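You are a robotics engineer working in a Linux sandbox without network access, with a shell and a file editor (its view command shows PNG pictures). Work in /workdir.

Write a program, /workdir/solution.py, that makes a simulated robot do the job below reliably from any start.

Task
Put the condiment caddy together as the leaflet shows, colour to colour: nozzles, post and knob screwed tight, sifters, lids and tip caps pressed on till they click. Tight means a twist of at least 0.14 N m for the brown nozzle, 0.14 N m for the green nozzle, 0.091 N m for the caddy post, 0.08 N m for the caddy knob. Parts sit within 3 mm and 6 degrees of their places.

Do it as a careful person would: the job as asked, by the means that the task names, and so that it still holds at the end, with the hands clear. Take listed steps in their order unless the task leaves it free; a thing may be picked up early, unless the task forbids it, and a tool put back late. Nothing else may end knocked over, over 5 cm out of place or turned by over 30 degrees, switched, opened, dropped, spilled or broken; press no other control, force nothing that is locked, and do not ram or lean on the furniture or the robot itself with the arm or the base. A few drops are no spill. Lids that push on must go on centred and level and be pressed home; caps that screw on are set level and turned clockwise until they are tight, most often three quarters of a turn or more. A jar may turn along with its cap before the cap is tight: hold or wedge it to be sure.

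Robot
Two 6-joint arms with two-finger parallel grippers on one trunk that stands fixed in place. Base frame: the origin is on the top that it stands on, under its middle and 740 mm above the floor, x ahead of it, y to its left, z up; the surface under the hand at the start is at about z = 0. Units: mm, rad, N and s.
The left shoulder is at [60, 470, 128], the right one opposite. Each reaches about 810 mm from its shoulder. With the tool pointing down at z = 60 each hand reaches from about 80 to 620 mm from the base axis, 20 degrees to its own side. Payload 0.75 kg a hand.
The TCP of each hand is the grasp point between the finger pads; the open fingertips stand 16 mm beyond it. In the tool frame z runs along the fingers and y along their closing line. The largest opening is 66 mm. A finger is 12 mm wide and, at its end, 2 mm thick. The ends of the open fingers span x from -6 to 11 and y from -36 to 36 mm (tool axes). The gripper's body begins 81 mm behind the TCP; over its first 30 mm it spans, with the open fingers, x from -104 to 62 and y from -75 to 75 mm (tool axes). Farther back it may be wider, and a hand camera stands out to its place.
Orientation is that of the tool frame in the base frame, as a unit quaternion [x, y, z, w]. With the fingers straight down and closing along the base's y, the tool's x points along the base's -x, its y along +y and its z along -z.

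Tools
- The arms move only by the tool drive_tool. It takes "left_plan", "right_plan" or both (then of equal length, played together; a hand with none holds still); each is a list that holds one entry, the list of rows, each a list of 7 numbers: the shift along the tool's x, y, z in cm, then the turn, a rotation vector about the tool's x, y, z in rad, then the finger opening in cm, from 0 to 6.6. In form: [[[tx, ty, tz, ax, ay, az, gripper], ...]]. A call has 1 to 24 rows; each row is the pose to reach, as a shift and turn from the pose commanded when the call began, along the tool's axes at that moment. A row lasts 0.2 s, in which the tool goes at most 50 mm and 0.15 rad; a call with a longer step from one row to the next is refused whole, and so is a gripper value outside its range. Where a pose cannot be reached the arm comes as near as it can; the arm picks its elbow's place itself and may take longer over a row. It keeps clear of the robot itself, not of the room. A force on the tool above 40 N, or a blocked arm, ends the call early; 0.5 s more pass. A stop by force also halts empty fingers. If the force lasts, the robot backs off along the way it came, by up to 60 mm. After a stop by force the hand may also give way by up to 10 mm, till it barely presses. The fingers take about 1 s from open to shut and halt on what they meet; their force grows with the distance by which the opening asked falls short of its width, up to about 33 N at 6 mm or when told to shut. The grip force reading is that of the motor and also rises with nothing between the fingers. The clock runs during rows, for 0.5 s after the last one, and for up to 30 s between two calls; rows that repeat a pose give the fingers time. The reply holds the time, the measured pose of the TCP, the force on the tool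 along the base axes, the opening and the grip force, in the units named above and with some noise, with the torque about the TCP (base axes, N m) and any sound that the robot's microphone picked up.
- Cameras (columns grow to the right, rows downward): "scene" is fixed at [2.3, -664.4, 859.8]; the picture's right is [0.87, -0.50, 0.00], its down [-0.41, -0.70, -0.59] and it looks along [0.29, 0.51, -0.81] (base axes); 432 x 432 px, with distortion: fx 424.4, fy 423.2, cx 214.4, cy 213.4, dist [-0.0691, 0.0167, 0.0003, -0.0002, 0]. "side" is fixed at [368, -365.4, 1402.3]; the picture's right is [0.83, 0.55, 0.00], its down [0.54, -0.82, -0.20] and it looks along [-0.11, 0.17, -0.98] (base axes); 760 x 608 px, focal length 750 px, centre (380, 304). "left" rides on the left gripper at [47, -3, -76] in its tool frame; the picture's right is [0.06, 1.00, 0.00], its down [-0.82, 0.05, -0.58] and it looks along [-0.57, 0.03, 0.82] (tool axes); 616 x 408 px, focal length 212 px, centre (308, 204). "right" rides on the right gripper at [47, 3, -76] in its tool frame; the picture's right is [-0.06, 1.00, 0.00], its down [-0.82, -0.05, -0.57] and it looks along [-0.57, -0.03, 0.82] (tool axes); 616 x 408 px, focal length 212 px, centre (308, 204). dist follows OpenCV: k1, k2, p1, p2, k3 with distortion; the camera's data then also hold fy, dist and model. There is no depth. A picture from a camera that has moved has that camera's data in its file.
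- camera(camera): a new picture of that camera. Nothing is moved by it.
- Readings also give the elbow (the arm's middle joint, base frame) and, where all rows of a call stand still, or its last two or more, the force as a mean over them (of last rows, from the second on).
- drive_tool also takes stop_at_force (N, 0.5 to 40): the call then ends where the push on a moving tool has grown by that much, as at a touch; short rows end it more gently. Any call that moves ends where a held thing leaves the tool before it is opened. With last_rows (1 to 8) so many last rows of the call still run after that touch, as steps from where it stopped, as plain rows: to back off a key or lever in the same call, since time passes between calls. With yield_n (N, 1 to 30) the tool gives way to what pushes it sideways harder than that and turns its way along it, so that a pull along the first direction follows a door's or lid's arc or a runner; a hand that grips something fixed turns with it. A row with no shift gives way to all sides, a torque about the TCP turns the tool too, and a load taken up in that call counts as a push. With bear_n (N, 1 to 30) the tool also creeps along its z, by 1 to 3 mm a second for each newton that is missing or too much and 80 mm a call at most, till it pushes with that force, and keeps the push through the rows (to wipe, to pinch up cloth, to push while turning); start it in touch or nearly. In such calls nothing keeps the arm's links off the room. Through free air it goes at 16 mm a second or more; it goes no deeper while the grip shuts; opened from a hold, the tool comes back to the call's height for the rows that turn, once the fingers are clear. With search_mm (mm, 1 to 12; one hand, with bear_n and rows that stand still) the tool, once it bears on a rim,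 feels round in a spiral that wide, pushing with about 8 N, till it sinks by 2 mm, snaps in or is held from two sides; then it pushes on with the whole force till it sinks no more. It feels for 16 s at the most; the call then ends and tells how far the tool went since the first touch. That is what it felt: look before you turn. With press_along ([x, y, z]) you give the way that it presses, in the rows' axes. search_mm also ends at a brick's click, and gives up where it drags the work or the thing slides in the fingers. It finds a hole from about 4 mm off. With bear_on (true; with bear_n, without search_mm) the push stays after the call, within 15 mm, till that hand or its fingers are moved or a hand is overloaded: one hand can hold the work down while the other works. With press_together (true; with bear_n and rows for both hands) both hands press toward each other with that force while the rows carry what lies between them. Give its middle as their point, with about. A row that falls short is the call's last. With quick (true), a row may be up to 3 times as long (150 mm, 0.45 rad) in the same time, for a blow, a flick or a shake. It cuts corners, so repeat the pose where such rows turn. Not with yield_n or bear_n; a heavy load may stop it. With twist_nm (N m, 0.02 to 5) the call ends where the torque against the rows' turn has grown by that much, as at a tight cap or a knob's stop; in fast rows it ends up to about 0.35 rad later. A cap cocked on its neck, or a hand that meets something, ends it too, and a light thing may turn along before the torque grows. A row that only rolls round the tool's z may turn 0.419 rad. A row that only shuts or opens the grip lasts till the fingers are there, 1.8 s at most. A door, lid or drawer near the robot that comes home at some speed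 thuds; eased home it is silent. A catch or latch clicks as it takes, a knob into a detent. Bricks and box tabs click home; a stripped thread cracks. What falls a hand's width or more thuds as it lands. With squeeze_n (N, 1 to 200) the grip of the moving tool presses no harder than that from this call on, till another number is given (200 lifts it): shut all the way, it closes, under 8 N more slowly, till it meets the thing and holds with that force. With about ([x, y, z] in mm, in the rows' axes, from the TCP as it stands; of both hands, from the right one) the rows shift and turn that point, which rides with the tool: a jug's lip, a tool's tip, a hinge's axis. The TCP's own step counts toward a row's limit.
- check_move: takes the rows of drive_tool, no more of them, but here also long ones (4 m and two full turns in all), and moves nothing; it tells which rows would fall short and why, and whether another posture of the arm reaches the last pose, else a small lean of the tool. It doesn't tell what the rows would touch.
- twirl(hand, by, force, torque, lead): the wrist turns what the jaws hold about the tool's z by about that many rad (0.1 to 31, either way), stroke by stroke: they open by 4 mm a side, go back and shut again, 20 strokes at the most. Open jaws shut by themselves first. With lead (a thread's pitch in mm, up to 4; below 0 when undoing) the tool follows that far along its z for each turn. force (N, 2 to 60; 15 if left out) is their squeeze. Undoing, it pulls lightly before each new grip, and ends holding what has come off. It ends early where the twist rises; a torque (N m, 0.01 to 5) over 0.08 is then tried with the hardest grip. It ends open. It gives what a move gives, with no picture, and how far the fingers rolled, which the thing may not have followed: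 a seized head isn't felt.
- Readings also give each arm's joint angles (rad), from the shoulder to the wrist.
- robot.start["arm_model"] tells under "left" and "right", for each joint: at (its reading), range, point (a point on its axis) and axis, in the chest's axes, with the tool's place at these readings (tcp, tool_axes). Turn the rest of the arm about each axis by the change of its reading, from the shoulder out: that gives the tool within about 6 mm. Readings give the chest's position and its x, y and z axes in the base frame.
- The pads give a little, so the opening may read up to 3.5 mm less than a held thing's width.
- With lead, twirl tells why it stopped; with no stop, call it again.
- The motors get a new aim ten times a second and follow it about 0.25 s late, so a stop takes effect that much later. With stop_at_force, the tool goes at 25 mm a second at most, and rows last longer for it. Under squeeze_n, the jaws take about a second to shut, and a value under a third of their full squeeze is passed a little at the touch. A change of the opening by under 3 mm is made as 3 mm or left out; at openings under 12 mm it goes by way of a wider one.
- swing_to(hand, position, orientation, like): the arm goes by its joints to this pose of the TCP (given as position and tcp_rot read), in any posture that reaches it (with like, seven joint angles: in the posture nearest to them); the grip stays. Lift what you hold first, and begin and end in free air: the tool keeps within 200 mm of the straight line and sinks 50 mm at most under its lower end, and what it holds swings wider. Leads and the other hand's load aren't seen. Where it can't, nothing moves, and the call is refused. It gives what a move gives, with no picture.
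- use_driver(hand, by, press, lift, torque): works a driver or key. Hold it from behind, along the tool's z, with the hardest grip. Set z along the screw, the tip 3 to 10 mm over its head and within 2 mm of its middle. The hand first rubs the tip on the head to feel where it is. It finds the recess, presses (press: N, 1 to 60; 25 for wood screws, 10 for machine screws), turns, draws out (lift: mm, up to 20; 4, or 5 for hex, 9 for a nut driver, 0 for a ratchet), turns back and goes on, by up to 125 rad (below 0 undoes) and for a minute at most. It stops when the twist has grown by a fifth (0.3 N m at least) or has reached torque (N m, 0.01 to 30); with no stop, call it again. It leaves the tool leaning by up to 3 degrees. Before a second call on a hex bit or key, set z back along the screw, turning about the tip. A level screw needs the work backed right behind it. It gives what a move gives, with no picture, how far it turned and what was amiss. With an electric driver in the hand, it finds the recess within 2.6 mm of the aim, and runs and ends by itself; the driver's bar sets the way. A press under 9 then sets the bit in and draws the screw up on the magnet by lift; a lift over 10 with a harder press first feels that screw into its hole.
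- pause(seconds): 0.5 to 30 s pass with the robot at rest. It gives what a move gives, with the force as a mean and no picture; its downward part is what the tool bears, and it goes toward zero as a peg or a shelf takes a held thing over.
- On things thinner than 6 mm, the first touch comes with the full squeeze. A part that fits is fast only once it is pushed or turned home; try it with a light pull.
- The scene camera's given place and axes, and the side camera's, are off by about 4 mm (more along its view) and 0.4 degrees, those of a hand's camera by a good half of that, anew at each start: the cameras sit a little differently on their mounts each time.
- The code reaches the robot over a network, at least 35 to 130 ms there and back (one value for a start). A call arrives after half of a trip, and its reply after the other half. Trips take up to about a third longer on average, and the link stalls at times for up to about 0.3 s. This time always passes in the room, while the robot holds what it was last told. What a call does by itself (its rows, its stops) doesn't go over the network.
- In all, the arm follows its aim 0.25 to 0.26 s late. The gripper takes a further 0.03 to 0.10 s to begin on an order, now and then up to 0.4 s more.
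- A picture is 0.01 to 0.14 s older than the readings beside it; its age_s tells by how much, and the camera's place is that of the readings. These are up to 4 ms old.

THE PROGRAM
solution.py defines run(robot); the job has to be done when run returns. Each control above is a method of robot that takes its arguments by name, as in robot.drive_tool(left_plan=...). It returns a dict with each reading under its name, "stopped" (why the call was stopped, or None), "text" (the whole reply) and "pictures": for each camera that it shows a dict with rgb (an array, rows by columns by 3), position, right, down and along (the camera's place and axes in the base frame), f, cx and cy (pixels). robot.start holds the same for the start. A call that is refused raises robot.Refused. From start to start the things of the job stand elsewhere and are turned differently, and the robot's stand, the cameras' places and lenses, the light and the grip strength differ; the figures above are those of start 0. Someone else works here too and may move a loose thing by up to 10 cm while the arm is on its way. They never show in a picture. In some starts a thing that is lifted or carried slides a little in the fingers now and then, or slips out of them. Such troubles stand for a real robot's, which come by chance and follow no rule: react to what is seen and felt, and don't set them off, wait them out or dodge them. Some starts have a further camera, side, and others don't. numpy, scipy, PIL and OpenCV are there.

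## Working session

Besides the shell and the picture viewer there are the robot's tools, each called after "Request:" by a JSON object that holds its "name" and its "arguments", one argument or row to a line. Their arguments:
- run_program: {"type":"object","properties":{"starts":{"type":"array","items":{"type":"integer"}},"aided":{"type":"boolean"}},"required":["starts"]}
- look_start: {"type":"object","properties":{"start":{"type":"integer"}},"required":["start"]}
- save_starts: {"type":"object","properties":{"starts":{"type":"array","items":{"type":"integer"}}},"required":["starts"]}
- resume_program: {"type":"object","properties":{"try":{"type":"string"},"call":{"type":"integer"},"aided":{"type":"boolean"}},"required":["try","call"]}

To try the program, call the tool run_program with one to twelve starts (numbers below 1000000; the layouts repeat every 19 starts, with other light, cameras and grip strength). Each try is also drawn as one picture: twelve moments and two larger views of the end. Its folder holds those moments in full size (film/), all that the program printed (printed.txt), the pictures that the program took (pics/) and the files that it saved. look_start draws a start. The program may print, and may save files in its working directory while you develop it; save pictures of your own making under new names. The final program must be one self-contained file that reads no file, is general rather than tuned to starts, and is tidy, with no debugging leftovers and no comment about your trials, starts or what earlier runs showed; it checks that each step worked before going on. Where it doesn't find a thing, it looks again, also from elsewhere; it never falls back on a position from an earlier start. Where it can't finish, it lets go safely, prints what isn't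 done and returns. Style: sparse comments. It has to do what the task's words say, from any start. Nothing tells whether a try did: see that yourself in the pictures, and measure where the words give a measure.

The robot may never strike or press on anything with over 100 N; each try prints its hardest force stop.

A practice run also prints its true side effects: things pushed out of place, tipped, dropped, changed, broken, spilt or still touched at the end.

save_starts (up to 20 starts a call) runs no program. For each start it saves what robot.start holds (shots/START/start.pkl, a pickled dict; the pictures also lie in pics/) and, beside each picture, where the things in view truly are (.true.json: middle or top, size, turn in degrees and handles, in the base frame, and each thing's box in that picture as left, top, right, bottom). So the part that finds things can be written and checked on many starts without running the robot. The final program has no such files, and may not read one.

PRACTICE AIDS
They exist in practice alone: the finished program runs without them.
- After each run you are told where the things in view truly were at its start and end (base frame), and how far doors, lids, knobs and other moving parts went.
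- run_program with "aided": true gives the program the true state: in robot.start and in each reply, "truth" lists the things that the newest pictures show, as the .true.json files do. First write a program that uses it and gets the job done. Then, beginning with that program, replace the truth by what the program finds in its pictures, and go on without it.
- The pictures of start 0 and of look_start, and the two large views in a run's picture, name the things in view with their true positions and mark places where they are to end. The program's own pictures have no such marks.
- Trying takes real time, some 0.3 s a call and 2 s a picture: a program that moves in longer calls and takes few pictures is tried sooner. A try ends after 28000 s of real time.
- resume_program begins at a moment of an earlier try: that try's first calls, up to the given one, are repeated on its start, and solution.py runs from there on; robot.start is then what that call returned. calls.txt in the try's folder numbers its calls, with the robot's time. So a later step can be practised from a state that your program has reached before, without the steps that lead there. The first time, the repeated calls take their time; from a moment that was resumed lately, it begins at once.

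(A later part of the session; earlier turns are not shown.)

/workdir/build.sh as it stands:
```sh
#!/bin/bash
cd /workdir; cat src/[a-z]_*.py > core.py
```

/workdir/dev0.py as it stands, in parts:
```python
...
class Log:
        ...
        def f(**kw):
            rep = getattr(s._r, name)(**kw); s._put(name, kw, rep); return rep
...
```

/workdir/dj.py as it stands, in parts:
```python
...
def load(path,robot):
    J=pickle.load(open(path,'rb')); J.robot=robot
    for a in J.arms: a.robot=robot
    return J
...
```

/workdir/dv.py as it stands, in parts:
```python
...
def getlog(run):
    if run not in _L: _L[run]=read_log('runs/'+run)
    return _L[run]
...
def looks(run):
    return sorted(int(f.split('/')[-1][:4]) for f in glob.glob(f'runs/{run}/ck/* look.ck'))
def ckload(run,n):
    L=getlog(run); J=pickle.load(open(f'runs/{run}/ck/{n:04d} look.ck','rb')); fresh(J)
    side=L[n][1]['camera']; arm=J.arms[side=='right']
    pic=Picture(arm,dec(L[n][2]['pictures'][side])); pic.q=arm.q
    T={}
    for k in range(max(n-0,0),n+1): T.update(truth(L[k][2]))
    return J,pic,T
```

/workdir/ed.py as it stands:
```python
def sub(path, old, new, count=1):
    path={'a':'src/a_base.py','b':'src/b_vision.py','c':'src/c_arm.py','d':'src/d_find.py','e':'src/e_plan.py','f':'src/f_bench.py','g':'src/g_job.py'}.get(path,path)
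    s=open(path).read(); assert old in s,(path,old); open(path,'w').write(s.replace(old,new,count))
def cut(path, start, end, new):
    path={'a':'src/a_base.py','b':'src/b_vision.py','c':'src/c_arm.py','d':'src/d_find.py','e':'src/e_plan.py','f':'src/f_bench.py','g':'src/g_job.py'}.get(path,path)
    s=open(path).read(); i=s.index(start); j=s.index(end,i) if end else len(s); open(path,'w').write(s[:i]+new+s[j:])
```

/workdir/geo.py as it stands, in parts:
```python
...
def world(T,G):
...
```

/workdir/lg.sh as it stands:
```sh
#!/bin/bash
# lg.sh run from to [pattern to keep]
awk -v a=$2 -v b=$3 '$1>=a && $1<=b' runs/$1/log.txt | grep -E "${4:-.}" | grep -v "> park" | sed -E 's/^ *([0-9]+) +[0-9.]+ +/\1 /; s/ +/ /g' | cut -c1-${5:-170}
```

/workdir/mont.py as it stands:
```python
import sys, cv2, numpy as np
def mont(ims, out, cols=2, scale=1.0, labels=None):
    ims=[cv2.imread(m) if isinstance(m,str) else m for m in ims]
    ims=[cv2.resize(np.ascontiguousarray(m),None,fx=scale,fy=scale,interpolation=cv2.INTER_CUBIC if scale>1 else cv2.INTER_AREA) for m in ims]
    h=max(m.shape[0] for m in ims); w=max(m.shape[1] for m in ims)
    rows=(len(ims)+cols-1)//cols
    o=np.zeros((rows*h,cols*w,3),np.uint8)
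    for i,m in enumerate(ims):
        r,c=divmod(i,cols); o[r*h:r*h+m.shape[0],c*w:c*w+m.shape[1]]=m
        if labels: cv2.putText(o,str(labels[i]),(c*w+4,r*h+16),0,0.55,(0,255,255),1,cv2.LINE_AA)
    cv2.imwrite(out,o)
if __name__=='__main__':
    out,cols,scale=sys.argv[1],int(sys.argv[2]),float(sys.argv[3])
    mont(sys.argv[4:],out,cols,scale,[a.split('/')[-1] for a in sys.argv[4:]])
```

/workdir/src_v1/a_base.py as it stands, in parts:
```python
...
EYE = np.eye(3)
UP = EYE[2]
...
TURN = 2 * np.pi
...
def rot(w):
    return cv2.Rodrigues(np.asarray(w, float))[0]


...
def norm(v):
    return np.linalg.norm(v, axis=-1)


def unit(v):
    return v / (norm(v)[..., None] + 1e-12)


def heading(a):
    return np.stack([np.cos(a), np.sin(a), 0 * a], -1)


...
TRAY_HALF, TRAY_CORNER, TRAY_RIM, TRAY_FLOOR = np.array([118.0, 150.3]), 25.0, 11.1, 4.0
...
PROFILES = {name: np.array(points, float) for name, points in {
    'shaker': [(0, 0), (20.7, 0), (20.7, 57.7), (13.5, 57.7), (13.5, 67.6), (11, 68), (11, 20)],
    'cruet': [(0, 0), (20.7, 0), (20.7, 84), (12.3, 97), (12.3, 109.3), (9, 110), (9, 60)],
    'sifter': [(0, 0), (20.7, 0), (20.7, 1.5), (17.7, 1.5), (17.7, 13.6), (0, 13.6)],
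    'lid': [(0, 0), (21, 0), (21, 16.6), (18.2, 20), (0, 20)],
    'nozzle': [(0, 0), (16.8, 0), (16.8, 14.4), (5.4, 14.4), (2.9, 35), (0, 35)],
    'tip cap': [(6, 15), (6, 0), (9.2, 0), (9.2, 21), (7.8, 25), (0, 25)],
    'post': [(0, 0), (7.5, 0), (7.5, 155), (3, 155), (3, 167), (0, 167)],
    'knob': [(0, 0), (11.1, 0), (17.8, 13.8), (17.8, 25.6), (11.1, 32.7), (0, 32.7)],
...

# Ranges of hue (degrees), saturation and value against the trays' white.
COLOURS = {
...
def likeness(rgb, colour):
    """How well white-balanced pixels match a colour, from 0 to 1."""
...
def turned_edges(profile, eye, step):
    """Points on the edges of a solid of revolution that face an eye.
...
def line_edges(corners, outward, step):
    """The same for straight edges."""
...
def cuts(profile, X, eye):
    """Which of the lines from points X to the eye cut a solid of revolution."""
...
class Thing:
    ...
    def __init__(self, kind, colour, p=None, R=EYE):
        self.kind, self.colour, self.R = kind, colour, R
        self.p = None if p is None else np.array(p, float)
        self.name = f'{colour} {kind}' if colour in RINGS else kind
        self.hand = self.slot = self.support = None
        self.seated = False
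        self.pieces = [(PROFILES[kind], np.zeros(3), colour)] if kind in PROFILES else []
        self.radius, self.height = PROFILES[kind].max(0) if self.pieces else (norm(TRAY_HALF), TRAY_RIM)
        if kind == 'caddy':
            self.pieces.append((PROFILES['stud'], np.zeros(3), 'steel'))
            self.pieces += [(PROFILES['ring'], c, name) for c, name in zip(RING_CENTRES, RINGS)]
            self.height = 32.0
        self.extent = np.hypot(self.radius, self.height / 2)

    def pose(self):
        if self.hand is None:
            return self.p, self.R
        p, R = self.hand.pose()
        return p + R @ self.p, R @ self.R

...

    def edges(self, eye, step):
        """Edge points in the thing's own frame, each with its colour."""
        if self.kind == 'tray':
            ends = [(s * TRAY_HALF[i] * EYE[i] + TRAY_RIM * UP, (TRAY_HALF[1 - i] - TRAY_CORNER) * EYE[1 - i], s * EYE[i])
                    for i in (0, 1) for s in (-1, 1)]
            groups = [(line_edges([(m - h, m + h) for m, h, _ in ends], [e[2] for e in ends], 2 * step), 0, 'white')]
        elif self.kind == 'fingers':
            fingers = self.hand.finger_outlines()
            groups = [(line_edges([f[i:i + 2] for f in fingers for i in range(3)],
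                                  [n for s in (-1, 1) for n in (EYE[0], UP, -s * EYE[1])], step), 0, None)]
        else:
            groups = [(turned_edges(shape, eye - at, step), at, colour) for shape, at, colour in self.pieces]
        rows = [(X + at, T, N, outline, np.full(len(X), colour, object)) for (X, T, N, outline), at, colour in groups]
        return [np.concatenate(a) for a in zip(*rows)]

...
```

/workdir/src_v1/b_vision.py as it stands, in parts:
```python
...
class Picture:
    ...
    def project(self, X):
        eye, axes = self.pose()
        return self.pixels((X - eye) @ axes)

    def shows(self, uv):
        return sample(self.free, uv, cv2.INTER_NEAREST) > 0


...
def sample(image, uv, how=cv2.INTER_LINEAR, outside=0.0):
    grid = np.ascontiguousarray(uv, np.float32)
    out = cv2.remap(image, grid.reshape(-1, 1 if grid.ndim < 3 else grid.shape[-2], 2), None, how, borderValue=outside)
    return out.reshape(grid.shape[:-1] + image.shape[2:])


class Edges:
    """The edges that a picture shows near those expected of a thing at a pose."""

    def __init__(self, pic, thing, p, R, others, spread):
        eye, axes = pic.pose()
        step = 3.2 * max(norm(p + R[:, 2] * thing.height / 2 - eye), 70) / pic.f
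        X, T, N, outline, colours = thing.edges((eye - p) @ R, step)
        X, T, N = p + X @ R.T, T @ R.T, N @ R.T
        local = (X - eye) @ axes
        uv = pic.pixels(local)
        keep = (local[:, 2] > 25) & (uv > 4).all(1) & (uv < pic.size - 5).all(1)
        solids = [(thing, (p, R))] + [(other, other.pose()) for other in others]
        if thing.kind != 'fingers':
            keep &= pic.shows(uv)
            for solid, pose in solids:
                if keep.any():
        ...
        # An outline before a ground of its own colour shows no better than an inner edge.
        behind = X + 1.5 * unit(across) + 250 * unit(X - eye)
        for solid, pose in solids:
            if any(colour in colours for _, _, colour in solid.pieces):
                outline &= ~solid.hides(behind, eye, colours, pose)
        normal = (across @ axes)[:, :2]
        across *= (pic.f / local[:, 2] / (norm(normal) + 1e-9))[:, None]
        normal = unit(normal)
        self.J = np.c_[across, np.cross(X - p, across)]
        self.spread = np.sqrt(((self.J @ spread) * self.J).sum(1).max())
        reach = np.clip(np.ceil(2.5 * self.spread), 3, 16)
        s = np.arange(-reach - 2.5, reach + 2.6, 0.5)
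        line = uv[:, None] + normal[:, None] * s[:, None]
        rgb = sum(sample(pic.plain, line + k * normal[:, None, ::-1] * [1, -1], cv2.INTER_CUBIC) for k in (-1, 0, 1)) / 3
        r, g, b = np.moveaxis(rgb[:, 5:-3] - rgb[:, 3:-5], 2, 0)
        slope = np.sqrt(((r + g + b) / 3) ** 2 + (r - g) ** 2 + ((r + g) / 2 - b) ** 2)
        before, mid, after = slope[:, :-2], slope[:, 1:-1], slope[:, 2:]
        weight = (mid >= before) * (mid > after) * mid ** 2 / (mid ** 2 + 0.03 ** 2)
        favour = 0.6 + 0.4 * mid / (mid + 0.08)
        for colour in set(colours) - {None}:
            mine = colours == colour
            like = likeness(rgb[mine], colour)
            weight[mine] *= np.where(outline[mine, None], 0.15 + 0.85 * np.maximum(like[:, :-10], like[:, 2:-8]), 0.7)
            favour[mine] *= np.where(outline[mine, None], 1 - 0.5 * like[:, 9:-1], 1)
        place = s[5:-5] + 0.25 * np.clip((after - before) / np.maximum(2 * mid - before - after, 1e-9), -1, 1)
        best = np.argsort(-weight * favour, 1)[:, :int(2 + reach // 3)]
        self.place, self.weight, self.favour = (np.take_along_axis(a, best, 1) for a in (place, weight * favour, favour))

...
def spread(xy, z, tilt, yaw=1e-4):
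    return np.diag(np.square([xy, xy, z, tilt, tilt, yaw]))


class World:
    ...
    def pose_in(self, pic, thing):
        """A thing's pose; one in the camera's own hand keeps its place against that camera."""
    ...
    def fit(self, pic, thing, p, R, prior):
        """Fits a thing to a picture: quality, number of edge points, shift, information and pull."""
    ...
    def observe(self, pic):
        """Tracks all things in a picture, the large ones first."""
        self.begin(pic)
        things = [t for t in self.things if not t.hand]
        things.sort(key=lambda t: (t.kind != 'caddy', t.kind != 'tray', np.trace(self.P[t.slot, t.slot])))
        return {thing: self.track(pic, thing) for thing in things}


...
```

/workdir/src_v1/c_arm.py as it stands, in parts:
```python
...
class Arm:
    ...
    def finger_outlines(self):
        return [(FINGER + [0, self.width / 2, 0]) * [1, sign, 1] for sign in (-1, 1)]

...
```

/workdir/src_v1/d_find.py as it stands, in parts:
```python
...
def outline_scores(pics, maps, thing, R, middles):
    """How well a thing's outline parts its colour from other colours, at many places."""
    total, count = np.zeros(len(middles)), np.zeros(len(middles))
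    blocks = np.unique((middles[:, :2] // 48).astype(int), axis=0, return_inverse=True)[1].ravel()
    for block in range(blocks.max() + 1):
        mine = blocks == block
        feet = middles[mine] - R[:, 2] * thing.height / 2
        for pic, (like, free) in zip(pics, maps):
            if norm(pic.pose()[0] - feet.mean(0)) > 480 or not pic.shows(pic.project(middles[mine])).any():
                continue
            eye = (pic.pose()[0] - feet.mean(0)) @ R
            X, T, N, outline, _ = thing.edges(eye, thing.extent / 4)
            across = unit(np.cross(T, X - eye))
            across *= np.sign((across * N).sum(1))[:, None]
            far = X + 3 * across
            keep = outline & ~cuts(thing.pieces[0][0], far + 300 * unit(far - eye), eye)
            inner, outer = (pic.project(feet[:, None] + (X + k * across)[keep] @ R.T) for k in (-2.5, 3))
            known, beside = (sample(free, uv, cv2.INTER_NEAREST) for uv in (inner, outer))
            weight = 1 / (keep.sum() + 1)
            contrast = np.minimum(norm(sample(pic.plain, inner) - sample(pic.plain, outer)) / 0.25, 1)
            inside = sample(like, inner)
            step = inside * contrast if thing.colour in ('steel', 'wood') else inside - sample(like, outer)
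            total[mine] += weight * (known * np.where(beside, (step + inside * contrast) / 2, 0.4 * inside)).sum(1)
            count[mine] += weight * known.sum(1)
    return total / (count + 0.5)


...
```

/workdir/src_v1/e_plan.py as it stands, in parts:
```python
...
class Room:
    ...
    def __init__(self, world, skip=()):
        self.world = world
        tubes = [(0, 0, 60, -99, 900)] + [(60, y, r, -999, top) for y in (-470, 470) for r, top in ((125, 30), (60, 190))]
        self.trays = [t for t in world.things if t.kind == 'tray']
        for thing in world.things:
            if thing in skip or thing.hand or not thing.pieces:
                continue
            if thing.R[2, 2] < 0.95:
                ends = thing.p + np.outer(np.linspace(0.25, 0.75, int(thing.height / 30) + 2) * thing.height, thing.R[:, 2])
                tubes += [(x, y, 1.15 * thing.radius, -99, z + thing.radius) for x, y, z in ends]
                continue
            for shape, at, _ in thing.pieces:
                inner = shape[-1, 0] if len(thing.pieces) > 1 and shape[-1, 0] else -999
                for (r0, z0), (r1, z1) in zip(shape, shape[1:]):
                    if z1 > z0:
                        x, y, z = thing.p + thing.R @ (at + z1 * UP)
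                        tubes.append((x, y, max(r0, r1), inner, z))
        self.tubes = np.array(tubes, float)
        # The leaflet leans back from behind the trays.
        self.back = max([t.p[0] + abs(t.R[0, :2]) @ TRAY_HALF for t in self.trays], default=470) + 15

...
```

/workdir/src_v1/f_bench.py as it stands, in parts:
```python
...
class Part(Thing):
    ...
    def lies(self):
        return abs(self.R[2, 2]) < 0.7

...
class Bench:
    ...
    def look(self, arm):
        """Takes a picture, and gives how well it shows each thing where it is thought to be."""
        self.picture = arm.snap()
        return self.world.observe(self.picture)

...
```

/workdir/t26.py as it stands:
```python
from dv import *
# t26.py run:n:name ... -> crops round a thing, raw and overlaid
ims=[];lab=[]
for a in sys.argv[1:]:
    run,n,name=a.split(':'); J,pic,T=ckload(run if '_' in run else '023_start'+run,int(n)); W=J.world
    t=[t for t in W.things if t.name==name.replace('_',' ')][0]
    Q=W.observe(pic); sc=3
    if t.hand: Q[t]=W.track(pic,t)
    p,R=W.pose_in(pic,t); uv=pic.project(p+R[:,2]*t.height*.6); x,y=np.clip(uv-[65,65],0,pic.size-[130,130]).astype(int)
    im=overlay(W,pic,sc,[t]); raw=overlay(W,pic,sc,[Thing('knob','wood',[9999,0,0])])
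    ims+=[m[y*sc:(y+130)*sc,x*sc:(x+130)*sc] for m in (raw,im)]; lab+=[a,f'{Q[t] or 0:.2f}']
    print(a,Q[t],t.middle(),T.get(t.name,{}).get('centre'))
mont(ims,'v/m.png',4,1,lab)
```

```bash
cd /workdir && python3 - <<'EOF'
from ed import *
sub('a','''# Ranges of hue''','''# Up to their shoulders these show what is round them, and their own outline only faintly.
FAINT = ('cruet', 'post')

# Ranges of hue''')
sub('a','''        if kind == 'caddy':
            self.pieces.append''','''        if kind in FAINT:
            shape = PROFILES[kind]
            self.pieces = [(shape[:3], np.zeros(3), 'faint'), (np.vstack([(0, shape[2, 1] - 2), shape[2:]]), np.zeros(3), colour)]
        if kind == 'caddy':
            self.pieces.append''')
cut('a','    def edges(self, eye, step):','        rows = [(X + at','''    def edges(self, eye, grain):
        """Edge points in the thing's own frame, an angle apart as an eye sees them, each with its colour."""
        def step(middle):
            return grain * max(norm(eye - middle), 60)

        if self.kind == 'tray':
            ends = [(s * TRAY_HALF[i] * EYE[i] + TRAY_RIM * UP, (TRAY_HALF[1 - i] - TRAY_CORNER) * EYE[1 - i], s * EYE[i])
                    for i in (0, 1) for s in (-1, 1)]
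            groups = [(line_edges([(m - h, m + h) for m, h, _ in ends], [e[2] for e in ends], 2 * step(0)), 0, 'white')]
        elif self.kind == 'fingers':
            fingers = self.hand.finger_outlines()
            groups = [(line_edges([f[i:i + 2] for f in fingers for i in range(3)],
                                  [n for s in (-1, 1) for n in (EYE[0], UP, -s * EYE[1])], step(0)), 0, None)]
        else:
            groups = [(turned_edges(shape, eye - at, step(at + shape[:, 1].mean() * UP)), at, colour)
                      for shape, at, colour in self.pieces]
''')
sub('b','''        step = 3.2 * max(norm(p + R[:, 2] * thing.height / 2 - eye), 70) / pic.f
        X, T, N, outline, colours = thing.edges((eye - p) @ R, step)
''','''        X, T, N, outline, colours = thing.edges((eye - p) @ R, 3.2 / pic.f)
        outline &= colours != 'faint'
''')
sub('b','''        self.J = np.c_[across, np.cross(X - p, across)]
        self.spread = np.sqrt(((self.J @ spread) * self.J).sum(1).max())
        reach = np.clip(np.ceil(2.5 * self.spread), 3, 16)
''','''        # From close by, the outlines' own errors count for more than a pixel.
        unsharp = np.hypot(1, SOFT * pic.f / local[:, 2:])
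        self.J = np.c_[across, np.cross(X - p, across)] / unsharp
        spreads = np.sqrt(((self.J @ spread) * self.J).sum(1))
        self.spread = spreads.max()
        reach = np.ceil(np.clip(2.5 * spreads * unsharp[:, 0], 2.2 * unsharp[:, 0], 22).max())
''')
sub('b','''        for colour in set(colours) - {None}:
            mine = colours == colour
            like = likeness(rgb[mine], colour)
            weight[mine] *= np.where(outline[mine, None], 0.15 + 0.85 * np.maximum(like[:, :-10], like[:, 2:-8]), 0.7)
            favour[mine] *= np.where(outline[mine, None], 1 - 0.5 * like[:, 9:-1], 1)
        place = s[5:-5] + 0.25 * np.clip((after - before) / np.maximum(2 * mid - before - after, 1e-9), -1, 1)
''','''        weight[~outline] *= 0.7
        for colour in set(colours[outline]) - {None}:
            mine = outline & (colours == colour)
            like = likeness(rgb[mine], colour)
            weight[mine] *= 0.15 + 0.85 * np.maximum(like[:, :-10], like[:, 2:-8])
            favour[mine] *= 1 - 0.5 * like[:, 9:-1]
        place = (s[5:-5] + 0.25 * np.clip((after - before) / np.maximum(2 * mid - before - after, 1e-9), -1, 1)) / unsharp
''')
sub('b','class Edges:','SOFT = 0.35\n\n\nclass Edges:')
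sub('d','thing.edges(eye, thing.extent / 4)','thing.edges(eye, thing.extent / 4 / norm(eye))')
sub('d','cuts(thing.pieces[0][0], far','cuts(PROFILES[thing.kind], far')
sub('e',"inner = shape[-1, 0] if len(thing.pieces) > 1 and shape[-1, 0] else -999","inner = shape[-1, 0] if thing.kind == 'caddy' and shape[-1, 0] else -999")
EOF
./build.sh; cat > t27.py <<'EOF'
from dv import *
# heat map of circles (r,z) for a kind
kind=sys.argv[1]; z0,z1,r1=map(float,sys.argv[2:5]); far=float(sys.argv[5]) if len(sys.argv)>5 else 190
rs=np.arange(1,r1,0.1); zs=np.arange(z0,z1,0.2); H=np.zeros((len(zs),len(rs))); C=H+1e-6; qs=[]
ang=np.arange(36)*TURN/36; e=heading(ang)
for run in ('023_start0','023_start7','023_start15','023_start5'):
    cnt=0
    for n in looks(run):
        if n<500 or (run=='023_start5' and n>1100): continue
        J=pickle.load(open(f'runs/{run}/ck/{n:04d} look.ck','rb')); arm=J.arms[getlog(run)[n][1]['camera']=='right']
        def near(J): return [t for t in J.world.things if t.kind==kind and t.hand in(None,J.arms[arm.side=='right']) and norm(t.pose()[0]+t.pose()[1][:,2]*(z0+z1)/2-(arm.pose()[0]-76*arm.pose()[1][:,2]))<far]
        if not near(J) or cnt>22: continue
        J,pic,T=ckload(run,n); W=J.world; W.observe(pic)
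        for t in near(J):
            p,R=W.pose_in(pic,t); f=W.fit(pic,t,p,R,spread(1.5,0.15 if not t.hand else 1.5,0.002 if not t.hand else .01,0.1 if t.lies() else 1e-4))
            if not f or f[0]<0.45 or f[1]<20: continue
            cnt+=1; qs.append(f[0]); p=p+f[2][:3]; R=rot(f[2][3:])@R; eye=pic.pose()[0]
            X=p+(rs[None,:,None,None]*e+zs[:,None,None,None]*UP)@R.T
            uv=pic.project(X); tn=pic.project(X+0.1*np.cross(UP,e)@R.T)-uv; nn=unit(tn[...,::-1]*[1,-1])
            sh=uv.shape; a=sample(pic.plain,(uv+.6*nn).reshape(-1,sh[-2]*sh[-3],2)); b=sample(pic.plain,(uv-.6*nn).reshape(-1,sh[-2]*sh[-3],2))
            g=(norm(a-b)/(0.3+norm(a+b)/2)).reshape(sh[:-1]); ok=pic.shows(uv.reshape(-1,sh[-2]*sh[-3],2)).reshape(sh[:-1])
            H+=(np.sqrt(g)*ok).sum(-1); C+=ok.sum(-1)
H/=C; print(len(qs),np.mean(qs))
from scipy.ndimage import maximum_filter
for i,j in zip(*np.nonzero((H==maximum_filter(H,(9,9)))&(H>np.percentile(H,80)))): print(f'r {rs[j]:.1f} z {zs[i]:.1f} {H[i,j]:.3f}')
im=cv2.applyColorMap(((H-H.min())/(H.max()-H.min())*255).astype(np.uint8),cv2.COLORMAP_INFERNO); im=cv2.resize(im,None,fx=1.5,fy=3)
pts=np.array([((r-1)*15,(z-z0)*15) for r,z in PROFILES[kind]]).astype(np.int32); cv2.polylines(im,[pts],False,(255,255,0))
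cv2.imwrite(f'v/h_{kind}.png',im[::-1])
EOF
export OMP_NUM_THREADS=1; (timeout 500 python3 t27.py cruet 78 116 24 > v/a.txt &  timeout 500 python3 t27.py nozzle -3 39 20 > v/b.txt; wait); cat v/a.txt v/b.txt
```

```text
93 0.675817571308446
r 22.6 z 78.0 0.237
r 1.0 z 78.4 0.216
r 1.0 z 80.0 0.220
r 21.4 z 80.0 0.288
r 1.9 z 82.0 0.214
r 20.6 z 86.4 0.321
r 5.1 z 94.2 0.197
r 10.7 z 94.6 0.223
r 5.8 z 96.0 0.201
r 6.3 z 96.4 0.201
r 9.2 z 98.6 0.231
r 12.6 z 99.4 0.241
r 8.8 z 100.4 0.225
r 12.0 z 104.6 0.226
r 11.5 z 109.8 0.318
r 9.2 z 110.0 0.466
r 11.2 z 112.2 0.233
89 0.7457199074727043
r 17.0 z 0.4 0.256
r 16.8 z 14.4 0.414
r 5.9 z 15.2 0.268
r 6.0 z 21.8 0.233
r 5.8 z 22.8 0.233
r 3.9 z 29.0 0.239
r 2.9 z 34.4 0.368
r 1.3 z 35.2 0.466
```

```bash
cd /workdir && export OMP_NUM_THREADS=1; (timeout 500 python3 t27.py "tip cap" -3 30 13 170 > v/a.txt &  timeout 500 python3 t27.py post 148 172 12 170 > v/b.txt; wait); cat v/a.txt v/b.txt; python3 mont.py v/m.png 4 0.9 v/h_cruet.png v/h_nozzle.png "v/h_tip cap.png" v/h_post.png
```

```text
72 0.6744011724701474
r 1.0 z -3.0 0.213
r 2.8 z -3.0 0.193
r 8.9 z -0.2 0.271
r 1.0 z 1.6 0.211
r 9.8 z 3.6 0.243
r 2.3 z 6.6 0.202
r 7.9 z 24.8 0.367
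25 0.7018317414978402
r 1.0 z 148.8 0.344
r 1.4 z 154.0 0.402
r 7.5 z 155.0 0.420
r 1.3 z 156.4 0.355
r 1.0 z 161.0 0.291
r 1.6 z 163.8 0.280
r 3.1 z 164.0 0.331
r 2.1 z 165.0 0.277
r 3.0 z 166.0 0.325
r 2.0 z 167.4 0.366
```

View /workdir/v/m.png

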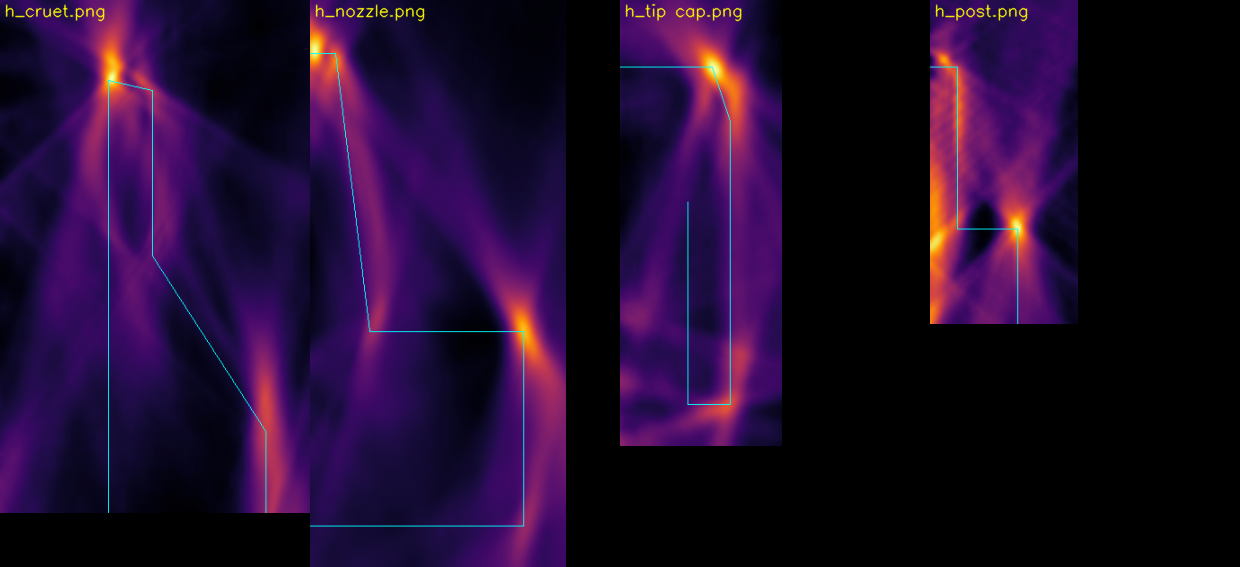

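```bash
cd /workdir && python3 - <<'EOF'
from ed import *
sub('a',"'cruet': [(0, 0), (20.7, 0), (20.7, 84), (12.3, 97), (12.3, 109.3), (9, 110), (9, 60)],","'cruet': [(0, 0), (20.7, 0), (20.7, 86), (12.5, 99), (11.6, 109.8), (9.2, 110), (9.2, 60)],")
sub('a',"'nozzle': [(0, 0), (16.8, 0), (16.8, 14.4), (5.4, 14.4), (2.9, 35), (0, 35)],","'nozzle': [(0, 0), (16.9, 0), (16.8, 14.4), (6.3, 14.4), (3, 34.8), (1.3, 35), (1.3, 20)],")
sub('a',"'tip cap': [(6, 15), (6, 0), (9.2, 0), (9.2, 21), (7.8, 25), (0, 25)],","'tip cap': [(0, 20), (6.8, 20), (6.8, 0), (9, 0), (9.1, 22.5), (7.9, 24.8), (0, 25)],")
sub('a',"(3, 155), (3, 167), (0, 167)],","(3, 155), (3, 166.3), (0, 167)],")
EOF
./build.sh; ./lg.sh 023_start0 735 1030 "LOOK|> take|> insert|> set_d|===" 60 | tr '\n' ';' | sed -E "s/LOOK [^;]*/L/g"; echo; ./lg.sh 023_start15 912 1010 "LOOK|> take|> insert|> set_d|===" 70 | tr '\n' ';' | sed -E "s/LOOK [^;]*/L/g"; echo;  ./lg.sh 023_start7 812 950 "LOOK|> take|> insert|> set_d|===" 70 | tr '\n' ';' | sed -E "s/LOOK [^;]*/L/g"
```

```text
735 L;735 === install green nozzle;735 > take Grip(right,green nozzle,yaw 0.00,lean 0.00,open 4;737 L;741 L;749 L;749 > insert right green nozzle;752 L;757 L;771 L;788 L;799 L;801 L;835 L;835 === install brown nozzle;835 > take Grip(right,brown nozzle,yaw 0.00,lean 0.00,open 4;837 L;841 L;846 L;846 > insert right brown nozzle;849 L;852 L;870 L;883 L;885 L;917 L;917 === install green tip cap;917 > take Grip(left,green tip cap,yaw 3.14,lean 0.79,open 3;920 L;922 L;930 L;930 > set_down left;933 L;941 > set_down left;943 L;954 L;956 === install green tip cap;956 > take Grip(right,green tip cap,yaw 0.00,lean 0.00,open ;959 L;962 L;966 L;966 > insert right green tip cap;968 L;974 L;995 L;995 === install brown tip cap;995 > take Grip(right,brown tip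 cap,yaw 0.00,lean 0.00,open ;997 L;1000 L;1008 L;1008 > insert right brown tip cap;1010 L;1012 L;1030 L;1030 === install post;1030 > take Grip(right,post,yaw 0.00,lean 0.00,open 28);
912 L;912 === install green tip cap;912 > take Grip(left,green tip cap,yaw 0.00,lean 0.00,open 31.5);915 L;920 L;928 L;928 > set_down left;930 L;941 L;941 > take Grip(right,green tip cap,yaw 3.14,lean 0.79,open 31.5);944 L;949 L;957 L;957 > set_down right;962 L;972 L;972 > take Grip(right,green tip cap,yaw 0.00,lean 0.00,open 31.5);976 L;978 L;986 L;986 > insert right green tip cap;988 L;992 L;
812 L;812 === install green tip cap;812 > take Grip(left,green tip cap,yaw 0.00,lean 0.00,open 25.5);814 L;817 L;825 L;825 > set_down left;828 L;840 L;840 > take Grip(left,green tip cap,yaw 0.00,lean 0.00,open 31.5);842 L;845 L;852 L;852 > set_down left;854 L;862 L;862 > take Grip(left,green tip cap,yaw 0.00,lean 0.00,open 31.5);864 L;866 L;874 L;874 > set_down left;876 L;886 L;886 > take Grip(left,green tip cap,yaw 0.00,lean 0.00,open 31.5);888 L;890 L;894 L;894 > set_down left;896 > set_down left;898 === install green tip cap;900 L;902 L;904 L;904 > take Grip(left,green tip cap,yaw 3.14,lean 0.00,open 31.5);906 L;908 L;912 L;912 > set_down left;915 L;926 L;926 > take Grip(left,green tip cap,yaw 3.14,lean 0.00,open 31.5);928 L;931 L;937 L;937 > set_down left;939 L;949 L;949 > take Grip(left,green tip cap,yaw 0.00,lean -0.79,open 31.5);
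```

```bash
cd /workdir && sed -i 's/uv-\[65,65\],0,pic.size-\[130,130\]/uv-S\/2,0,pic.size-S/; s/(y+130)/(y+S)/; s/(x+130)/(x+S)/; s/; sc=3/; sc=int(os.environ.get("SC",3)); S=int(os.environ.get("S",130))/; s/^ims=\[\];/import os; ims=[];/; s/v\/m.png.,4,1/v\/m.png'"'"',int(os.environ.get("C",4)),1/' t26.py && S=80 SC=3 C=6 OMP_NUM_THREADS=1 python3 t26.py 0:741:green_nozzle 0:757:green_nozzle 0:974:green_nozzle 0:920:green_tip_cap 0:922:green_tip_cap 0:930:green_tip_cap 0:962:green_tip_cap 0:966:green_tip_cap 0:995:green_tip_cap 15:915:green_tip_cap 15:920:green_tip_cap 15:978:green_tip_cap 7:814:green_tip_cap 7:817:green_tip_cap 7:845:green_tip_cap
```

```text
0:741:green_nozzle 0.7414130433609991 [ 344.9  -380.5    21.63] None
0:757:green_nozzle 0.7132105129084813 [ 414.22 -117.21  149.44] None
0:974:green_nozzle 0.24200114970481706 [ 415.92 -116.47  131.94] None
0:920:green_tip_cap 0.7963540439026721 [351.55 153.18  13.17] None
0:922:green_tip_cap 0.7575916267174838 [351.62 153.74  13.21] None
0:930:green_tip_cap 0.8460598560656973 [352.25 154.15  34.47] None
0:962:green_tip_cap 0.7774194854504174 [166.41 -60.68  12.57] None
0:966:green_tip_cap 0.9016533866888984 [165.51 -61.66  34.29] None
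0:995:green_tip_cap 0.5705880462728073 [ 415.73 -117.42  141.91] None
15:915:green_tip_cap 0.6454894876547393 [257.28 161.    13.43] None
15:920:green_tip_cap 0.6058970721673392 [257.38 161.26  13.46] None
15:978:green_tip_cap 0.6740797588618592 [150.04 -57.15  12.63] None
7:814:green_tip_cap 0.6093045980512389 [295.86 206.65  12.98] None
7:817:green_tip_cap 0.5567469871129893 [295.91 206.56  13.01] None
7:845:green_tip_cap 0.5793201145194878 [134.15  56.22   9.25] None
```

View /workdir/v/m.png

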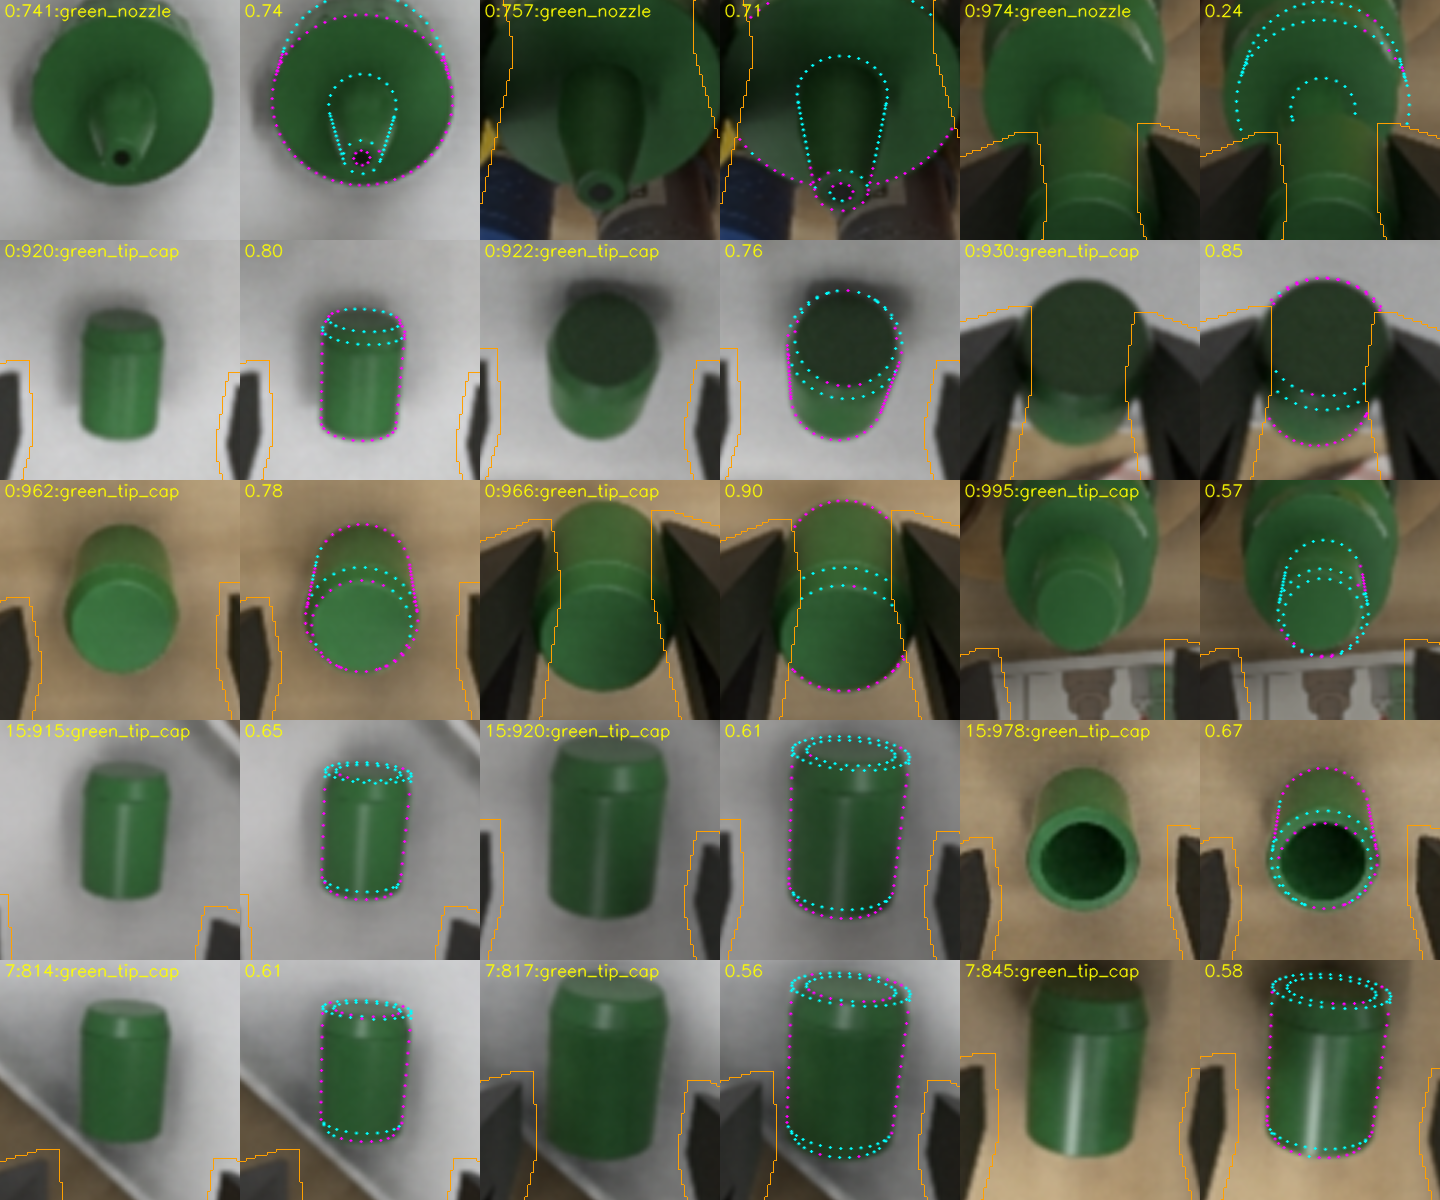

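```bash
cd /workdir && ./lg.sh 023_start0 1030 1200 "." 135 | grep -v LOOK | sed -E 's/tilt \[[^]]*\] //' | awk 'NR>18' | head -120
```

```text
1043 > inspect right
1045 r 6 [ 358.8 -138.3 155.5] q6 -2.58 F [-0.4 0.9 1.4] T -0.04 w 13.8 
1046 r 1 [ 358.9 -138.7 153.7] q6 -2.58 F [-0.2 0.6 0.7] T -0.01 w 13.8 
1047 r 1 [ 358.9 -137.7 153.7] q6 -2.58 F [-3.4 -3.4 -2.3] T -0.04 w 13.8 
1047 > inspect right
1049 r 1 [ 359.6 -138. 150.4] q6 -2.58 F [0.9 1.8 0.1] T -0.04 w 13.8 
1050 r 1 [ 358. -138.2 151.1] q6 -2.58 F [ 0.6 0.2 -3.2] T -0.05 w 13.8 
1051 r 1 [ 359.1 -138. 153.1] q6 -2.58 F [-0.7 -1.4 -2.1] T -0.03 w 13.8 
1052 r 1 [ 357.8 -137.8 150.7] q6 -2.58 F [3.3 4.3 0.4] T 0.05 w 13.8 
1053 r 1 [ 357.6 -137.9 151.5] q6 -2.58 F [-0.1 0.1 -2.6] T 0.0 w 13.8 
1053 > lower right ..
1054 r 2 [ 359. -139.3 148.5] q6 -2.58 F [0.5 0.8 1.1] T -0.02 w 13.8 
1055 r 2 [ 358.7 -138.5 146.1] q6 -2.58 F [ 0.3 -0.3 1. ] T -0.03 w 13.8 
1056 r 2 [ 358.5 -138.4 142.6] q6 -2.58 F [2.6 2.3 0.2] T -0.02 w 13.8 
1057 r 2 [ 358.2 -138.7 141.4] q6 -2.58 F [3.7 3.1 0. ] T 0.0 w 13.8 
1058 r 2 [ 357.8 -138.3 140.1] q6 -2.58 F [-0.5 0.1 6.2] T -0.05 w 13.8 
1059 r 2 [ 357.9 -138.2 140. ] q6 -2.58 F [-0.7 -0.3 9.7] T -0.05 w 13.8 
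1059 = lower 4.45
1060 r 3 [ 357.8 -138.2 140. ] q6 -2.58 F [0.2 0.2 6.3] T -0.01 w 13.8 
1060 > screw right post
1061 r 16 [ 357.7 -138.6 139.4] q6 2.73 F [-0.6 0.1 1.2] T 0.06 w 13.8 {'twist_nm': 0.12}
1062 r 1 [ 357.7 -138.6 139.4] q6 2.74 F [-0.6 -0.5 2.7] T 0.05 w 13.8 
1062 > regrip right post
1063 r 2 [ 357.7 -138.7 139.5] q6 2.74 F [ 0. 0. -2.3] T -0.04 w 13.8 
1064 r 2 [ 357. -138.3 139.4] q6 2.74 F [-1. -0.6 -0.8] T 0.0 w 23.8 
1065 r 14 [ 357.7 -138.2 139.5] q6 -2.68 F [ 0.8 0.5 -0.7] T -0.01 w 23.8 
1067 r 1 [ 357.7 -138.1 139.5] q6 -2.69 F [-1.2 -1.5 -1.4] T -0.06 w 23.8 
1068 r 1 [ 357.6 -137.8 139.6] q6 -2.68 F [-2.5 -3.1 -0.5] T 0.1 w 23.8 
1069 r 1 [ 358.6 -138. 139.3] q6 -2.68 F [-1.9 -3. -0.4] T 0.04 w 23.8 
1070 r 2 [ 358.7 -138.1 139.4] q6 -2.68 F [-2.4 -2.8 -0.3] T 0.04 w 13.4 
1071 r 3 [ 358.7 -138. 139.3] q6 -2.68 F [0.3 0.7 3.2] T 0.08 w 13.8 
1072 r 3 [ 358.6 -138. 139.3] q6 -2.68 F [-0.4 -0.4 5.8] T -0.02 w 13.8 
1073 r 16 [ 358. -137.3 138.3] q6 2.74 F [1.5 1. 5.2] T 0.04 w 13.6 {'twist_nm': 0.12}
1074 r 1 [ 358.1 -137.4 138.3] q6 2.75 F [1. 1.2 6.3] T 0.03 w 13.6 
1074 > regrip right post
1075 r 2 [ 358.1 -137.5 138.4] q6 2.75 F [ 0.5 -0.6 1. ] T -0.04 w 13.6 
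1076 r 2 [ 357.5 -137.3 138.6] q6 2.75 F [-1.3 -1.2 -1.2] T 0.0 w 23.6 
1077 r 14 [ 357.9 -137.6 138.9] q6 -2.69 F [-1.8 -2.3 -0.8] T -0.03 w 23.6 
1079 r 1 [ 359.2 -138.3 138.1] q6 -2.68 F [ 0.5 1. -0.2] T 0.02 w 23.6 
1080 r 1 [ 358.9 -138.2 138.3] q6 -2.68 F [4.2 4.7 1.2] T -0.02 w 23.6 
1081 r 1 [ 357.2 -138.8 138.3] q6 -2.68 F [ 1.9 1.2 -1.3] T -0.02 w 23.6 
1082 r 1 [ 358.1 -138.1 139.1] q6 -2.69 F [-2.8 -2.1 -1.1] T -0.04 w 23.6 
1083 r 1 [ 358.2 -137.9 139.1] q6 -2.69 F [-2.9 -3.1 -0.6] T 0.01 w 23.6 
1084 r 2 [ 358.9 -137.9 139. ] q6 -2.69 F [-3.6 -4.6 -0.4] T -0.03 w 13.6 
1085 r 3 [ 358.9 -138. 139. ] q6 -2.69 F [-1. -0.6 2.8] T 0.01 w 13.6 
1086 r 3 [ 358.9 -138. 138.9] q6 -2.69 F [-0.5 -0.4 6.1] T -0.03 w 13.6 
1087 r 16 [ 358.3 -137.5 137.8] q6 2.74 F [0.8 1.6 7.9] T 0.07 w 13.4 {'twist_nm': 0.12}
1088 r 1 [ 358.3 -137.5 137.7] q6 2.75 F [1. 2. 8.] T 0.01 w 13.8 
1088 > regrip right post
1089 r 2 [ 358.2 -137.6 137.9] q6 2.75 F [-1.9 -0.6 -2.6] T -0.04 w 13.6 
1090 r 2 [ 358.6 -137.8 137.9] q6 2.75 F [-0.6 -0.7 -0.9] T -0.02 w 23.6 
1091 r 14 [ 359. -136.7 138.2] q6 -2.69 F [0.5 0.5 0.2] T -0.03 w 23.6 
1093 r 1 [ 359.1 -138.6 138. ] q6 -2.69 F [1. 1.6 0.9] T 0.04 w 23.6 
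1094 r 1 [ 357.8 -137.6 137.1] q6 -2.68 F [2.8 4.3 0.7] T 0.02 w 23.6 
1095 r 1 [ 358. -137.5 137.3] q6 -2.68 F [3.2 3.3 0.8] T 0.03 w 23.6 
1096 r 1 [ 358.2 -138.1 138.9] q6 -2.69 F [ 0.1 0.3 -2.1] T 0.01 w 23.6 
1097 r 1 [ 358.4 -137.8 137.1] q6 -2.68 F [ 2.6 2.4 -0.2] T 0.05 w 23.6 
1098 r 2 [ 357.6 -138.3 137.2] q6 -2.68 F [ 2.3 2.4 -0.4] T -0.01 w 13.8 
1099 r 3 [ 357.7 -138.3 137.1] q6 -2.68 F [1. 1.2 3.8] T 0.05 w 13.8 
1100 r 3 [ 357.8 -138.2 137. ] q6 -2.68 F [1.1 1.2 8.3] T 0.03 w 13.8 
1101 r 3 [ 357.8 -138.3 137.1] q6 -2.68 F [0.6 0.8 5.9] T 0.06 w 13.8 
1102 r 16 [ 357.7 -138.5 136.5] q6 2.74 F [0.6 2.1 0.2] T 0.02 w 13.8 {'twist_nm': 0.12}
1103 r 1 [ 357.8 -138.5 136.4] q6 2.74 F [1. 1. 1.2] T 0.09 w 13.8 
1103 > regrip right post
1104 r 2 [ 357.8 -138.6 136.5] q6 2.74 F [-0.6 -0.9 0.3] T 0.01 w 13.8 
1105 r 2 [ 357.9 -139. 136.5] q6 2.74 F [-1. -0.9 -1.5] T 0.06 w 23.8 
1106 r 14 [ 358.1 -138.1 136.6] q6 -2.69 F [ 1. 1. -0.3] T -0.06 w 23.8 
1108 r 1 [ 358.9 -138.9 136.7] q6 -2.70 F [-2.4 -1.8 -1.2] T -0.04 w 23.8 
1109 r 1 [ 359.1 -138.7 137. ] q6 -2.69 F [-2.8 -3.7 -0.8] T 0.07 w 23.8 
1110 r 1 [ 358.9 -138.3 136.2] q6 -2.68 F [3.1 3.5 0.9] T 0.06 w 23.8 
1111 r 1 [ 357.7 -137.8 136.3] q6 -2.68 F [ 3.5 3.1 -0.6] T 0.04 w 23.8 
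1112 r 1 [ 358.2 -137.8 136.3] q6 -2.69 F [-3.1 -2.4 -0.4] T -0.03 w 23.8 
1113 r 2 [ 358.9 -138.3 136.5] q6 -2.69 F [-3. -2.8 -0.1] T -0.02 w 13.6 
1114 r 3 [ 358.8 -138.2 136.4] q6 -2.69 F [0.4 0.3 3.9] T -0.06 w 13.6 
1115 r 3 [ 358.8 -138.3 136.3] q6 -2.69 F [1.9 2. 8.9] T 0.01 w 13.6 
1116 r 3 [ 358.8 -138.4 136.3] q6 -2.69 F [0.2 0.4 4. ] T 0.02 w 13.6 
1117 r 3 [ 358.8 -138.4 136.3] q6 -2.69 F [1.5 1.2 6.3] T -0.01 w 13.6 
1118 r 7 [ 357.7 -139.1 136. ] q6 -0.35 F [-0.5 -1.1 5.3] T 0.07 w 13.6 {'twist_nm': 0.12}
1119 r 1 [ 357.6 -139.1 136. ] q6 -0.35 F [-1.4 -0.6 3.5] T 0.07 w 13.6 
1120 r 3 [ 357.6 -139.1 136. ] q6 -0.35 F [-0.7 -0.6 4.2] T 0.02 w 13.6 
1121 r 3 [ 357.6 -139.1 136. ] q6 -0.35 F [1.2 1.6 6.9] T 0.09 w 13.6 
1122 r 23 [ 357. -138.5 135.9] q6 0.79 F [0.7 0.8 2.6] T -0.13 w 13.6 {'twist_nm': 0.09} stopped in row 12 (right hand
1123 r 3 [ 357. -138.5 135.8] q6 0.79 F [0.7 0.8 5.6] T -0.14 w 13.6 
1123 > tighten right 0.09 0.08 10
1124 r 2 [ 356.9 -138.5 135.8] q6 0.84 F [-0.1 -0.3 2.3] T 0.22 w 13.6 
1125 r 1 [ 356.9 -138.5 135.8] q6 0.85 F [ 0. -0. 2.3] T 0.19 w 13.6 
1126 r 2 [ 357. -138.3 135.8] q6 0.92 F [1.4 1.1 6.5] T 0.29 w 13.6 
1127 r 1 [ 356.9 -138.5 135.7] q6 0.92 F [0.9 0.6 5.3] T 0.24 w 13.6 
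1127 = tighten True
1128 r 2 [ 357. -138.5 135.8] q6 0.92 F [0.1 0.5 2.9] T -0.07 w 13.6 
1129 r 2 [ 357.8 -138.1 135.7] q6 0.91 F [1.2 1.5 0.7] T -0.04 w 23.6 
1129 > withdraw right post
1130 r 9 [ 358.1 -138. 230.3] q6 0.91 F [-2.1 -3.8 -3. ] T -0.01 w 23.6 
1132 r 1 [ 357.7 -138.6 252.9] q6 0.81 F [-2.9 -3. -3.1] T -0.04 w 23.6 
1133 > recover
1134 r 2 [ 357.9 -139. 253.2] q6 0.81 F [1. 1.6 1.6] T -0.02 w 23.6 
1135 r 2 [ 357.4 -138.6 253.2] q6 0.81 F [ 0.5 0.7 -0.2] T 0.03 w 33.7 
1136 r 4 [ 357.7 -138.2 288.8] q6 0.81 F [-3.5 -3.8 -3. ] T 0.04 w 33.7 
1136 === install post
1136 > search post
1137 r 3 [ 383.9 -138.6 241. ] q6 0.78 F [0.2 1.4 1.2] T -0.04 w 33.7 
1139 r 11 [ 367.1 -114.4 239.5] q6 -0.35 F [-3.3 -2.9 -2.8] T -0.08 w 33.7 
1141 r 21 [ 368.4 -162.4 240.3] q6 1.96 F [4.3 3.4 2. ] T 0.06 w 33.7 
1142 > detect post [,,] .. True 0.45
1142 = detect True
1142 > plan_grip post [left,right] [0.79,-0.79]
1142 > plan_grip post [left,right] [0]
1142 > recover
1143 r 2 [ 367.8 -163.5 240.3] q6 1.97 F [-0.9 -1.5 -1.6] T -0.02 w 33.7 
1144 r 2 [ 367.8 -163.6 240.4] q6 1.97 F [-1.2 -1.4 -1.4] T 0.0 w 43.5 
1145 r 4 [ 367.7 -163. 275.9] q6 1.97 F [-2.6 -2.6 -3.6] T 0.04 w 43.5 
1145 === install post
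1145 > search post
1146 r 11 [ 525.2 -262.8 239.3] q6 0.41 F [-7. -2.6 -3. ] T -0.01 w 43.5 
1148 r 11 [ 505.3 -244.4 236.4] q6 -0.74 F [6.4 3.4 3.3] T 0.01 w 43.5 
1150 r 21 [ 507.1 -289.8 239.8] q6 1.56 F [4.2 1.2 0.5] T 0.04 w 43.5 
1151 > detect post [,,] .. True 0.45
1151 = detect True
1151 > plan_grip post [left,right] [0.79,-0.79]
1151 > plan_grip post [left,right] [0]
```

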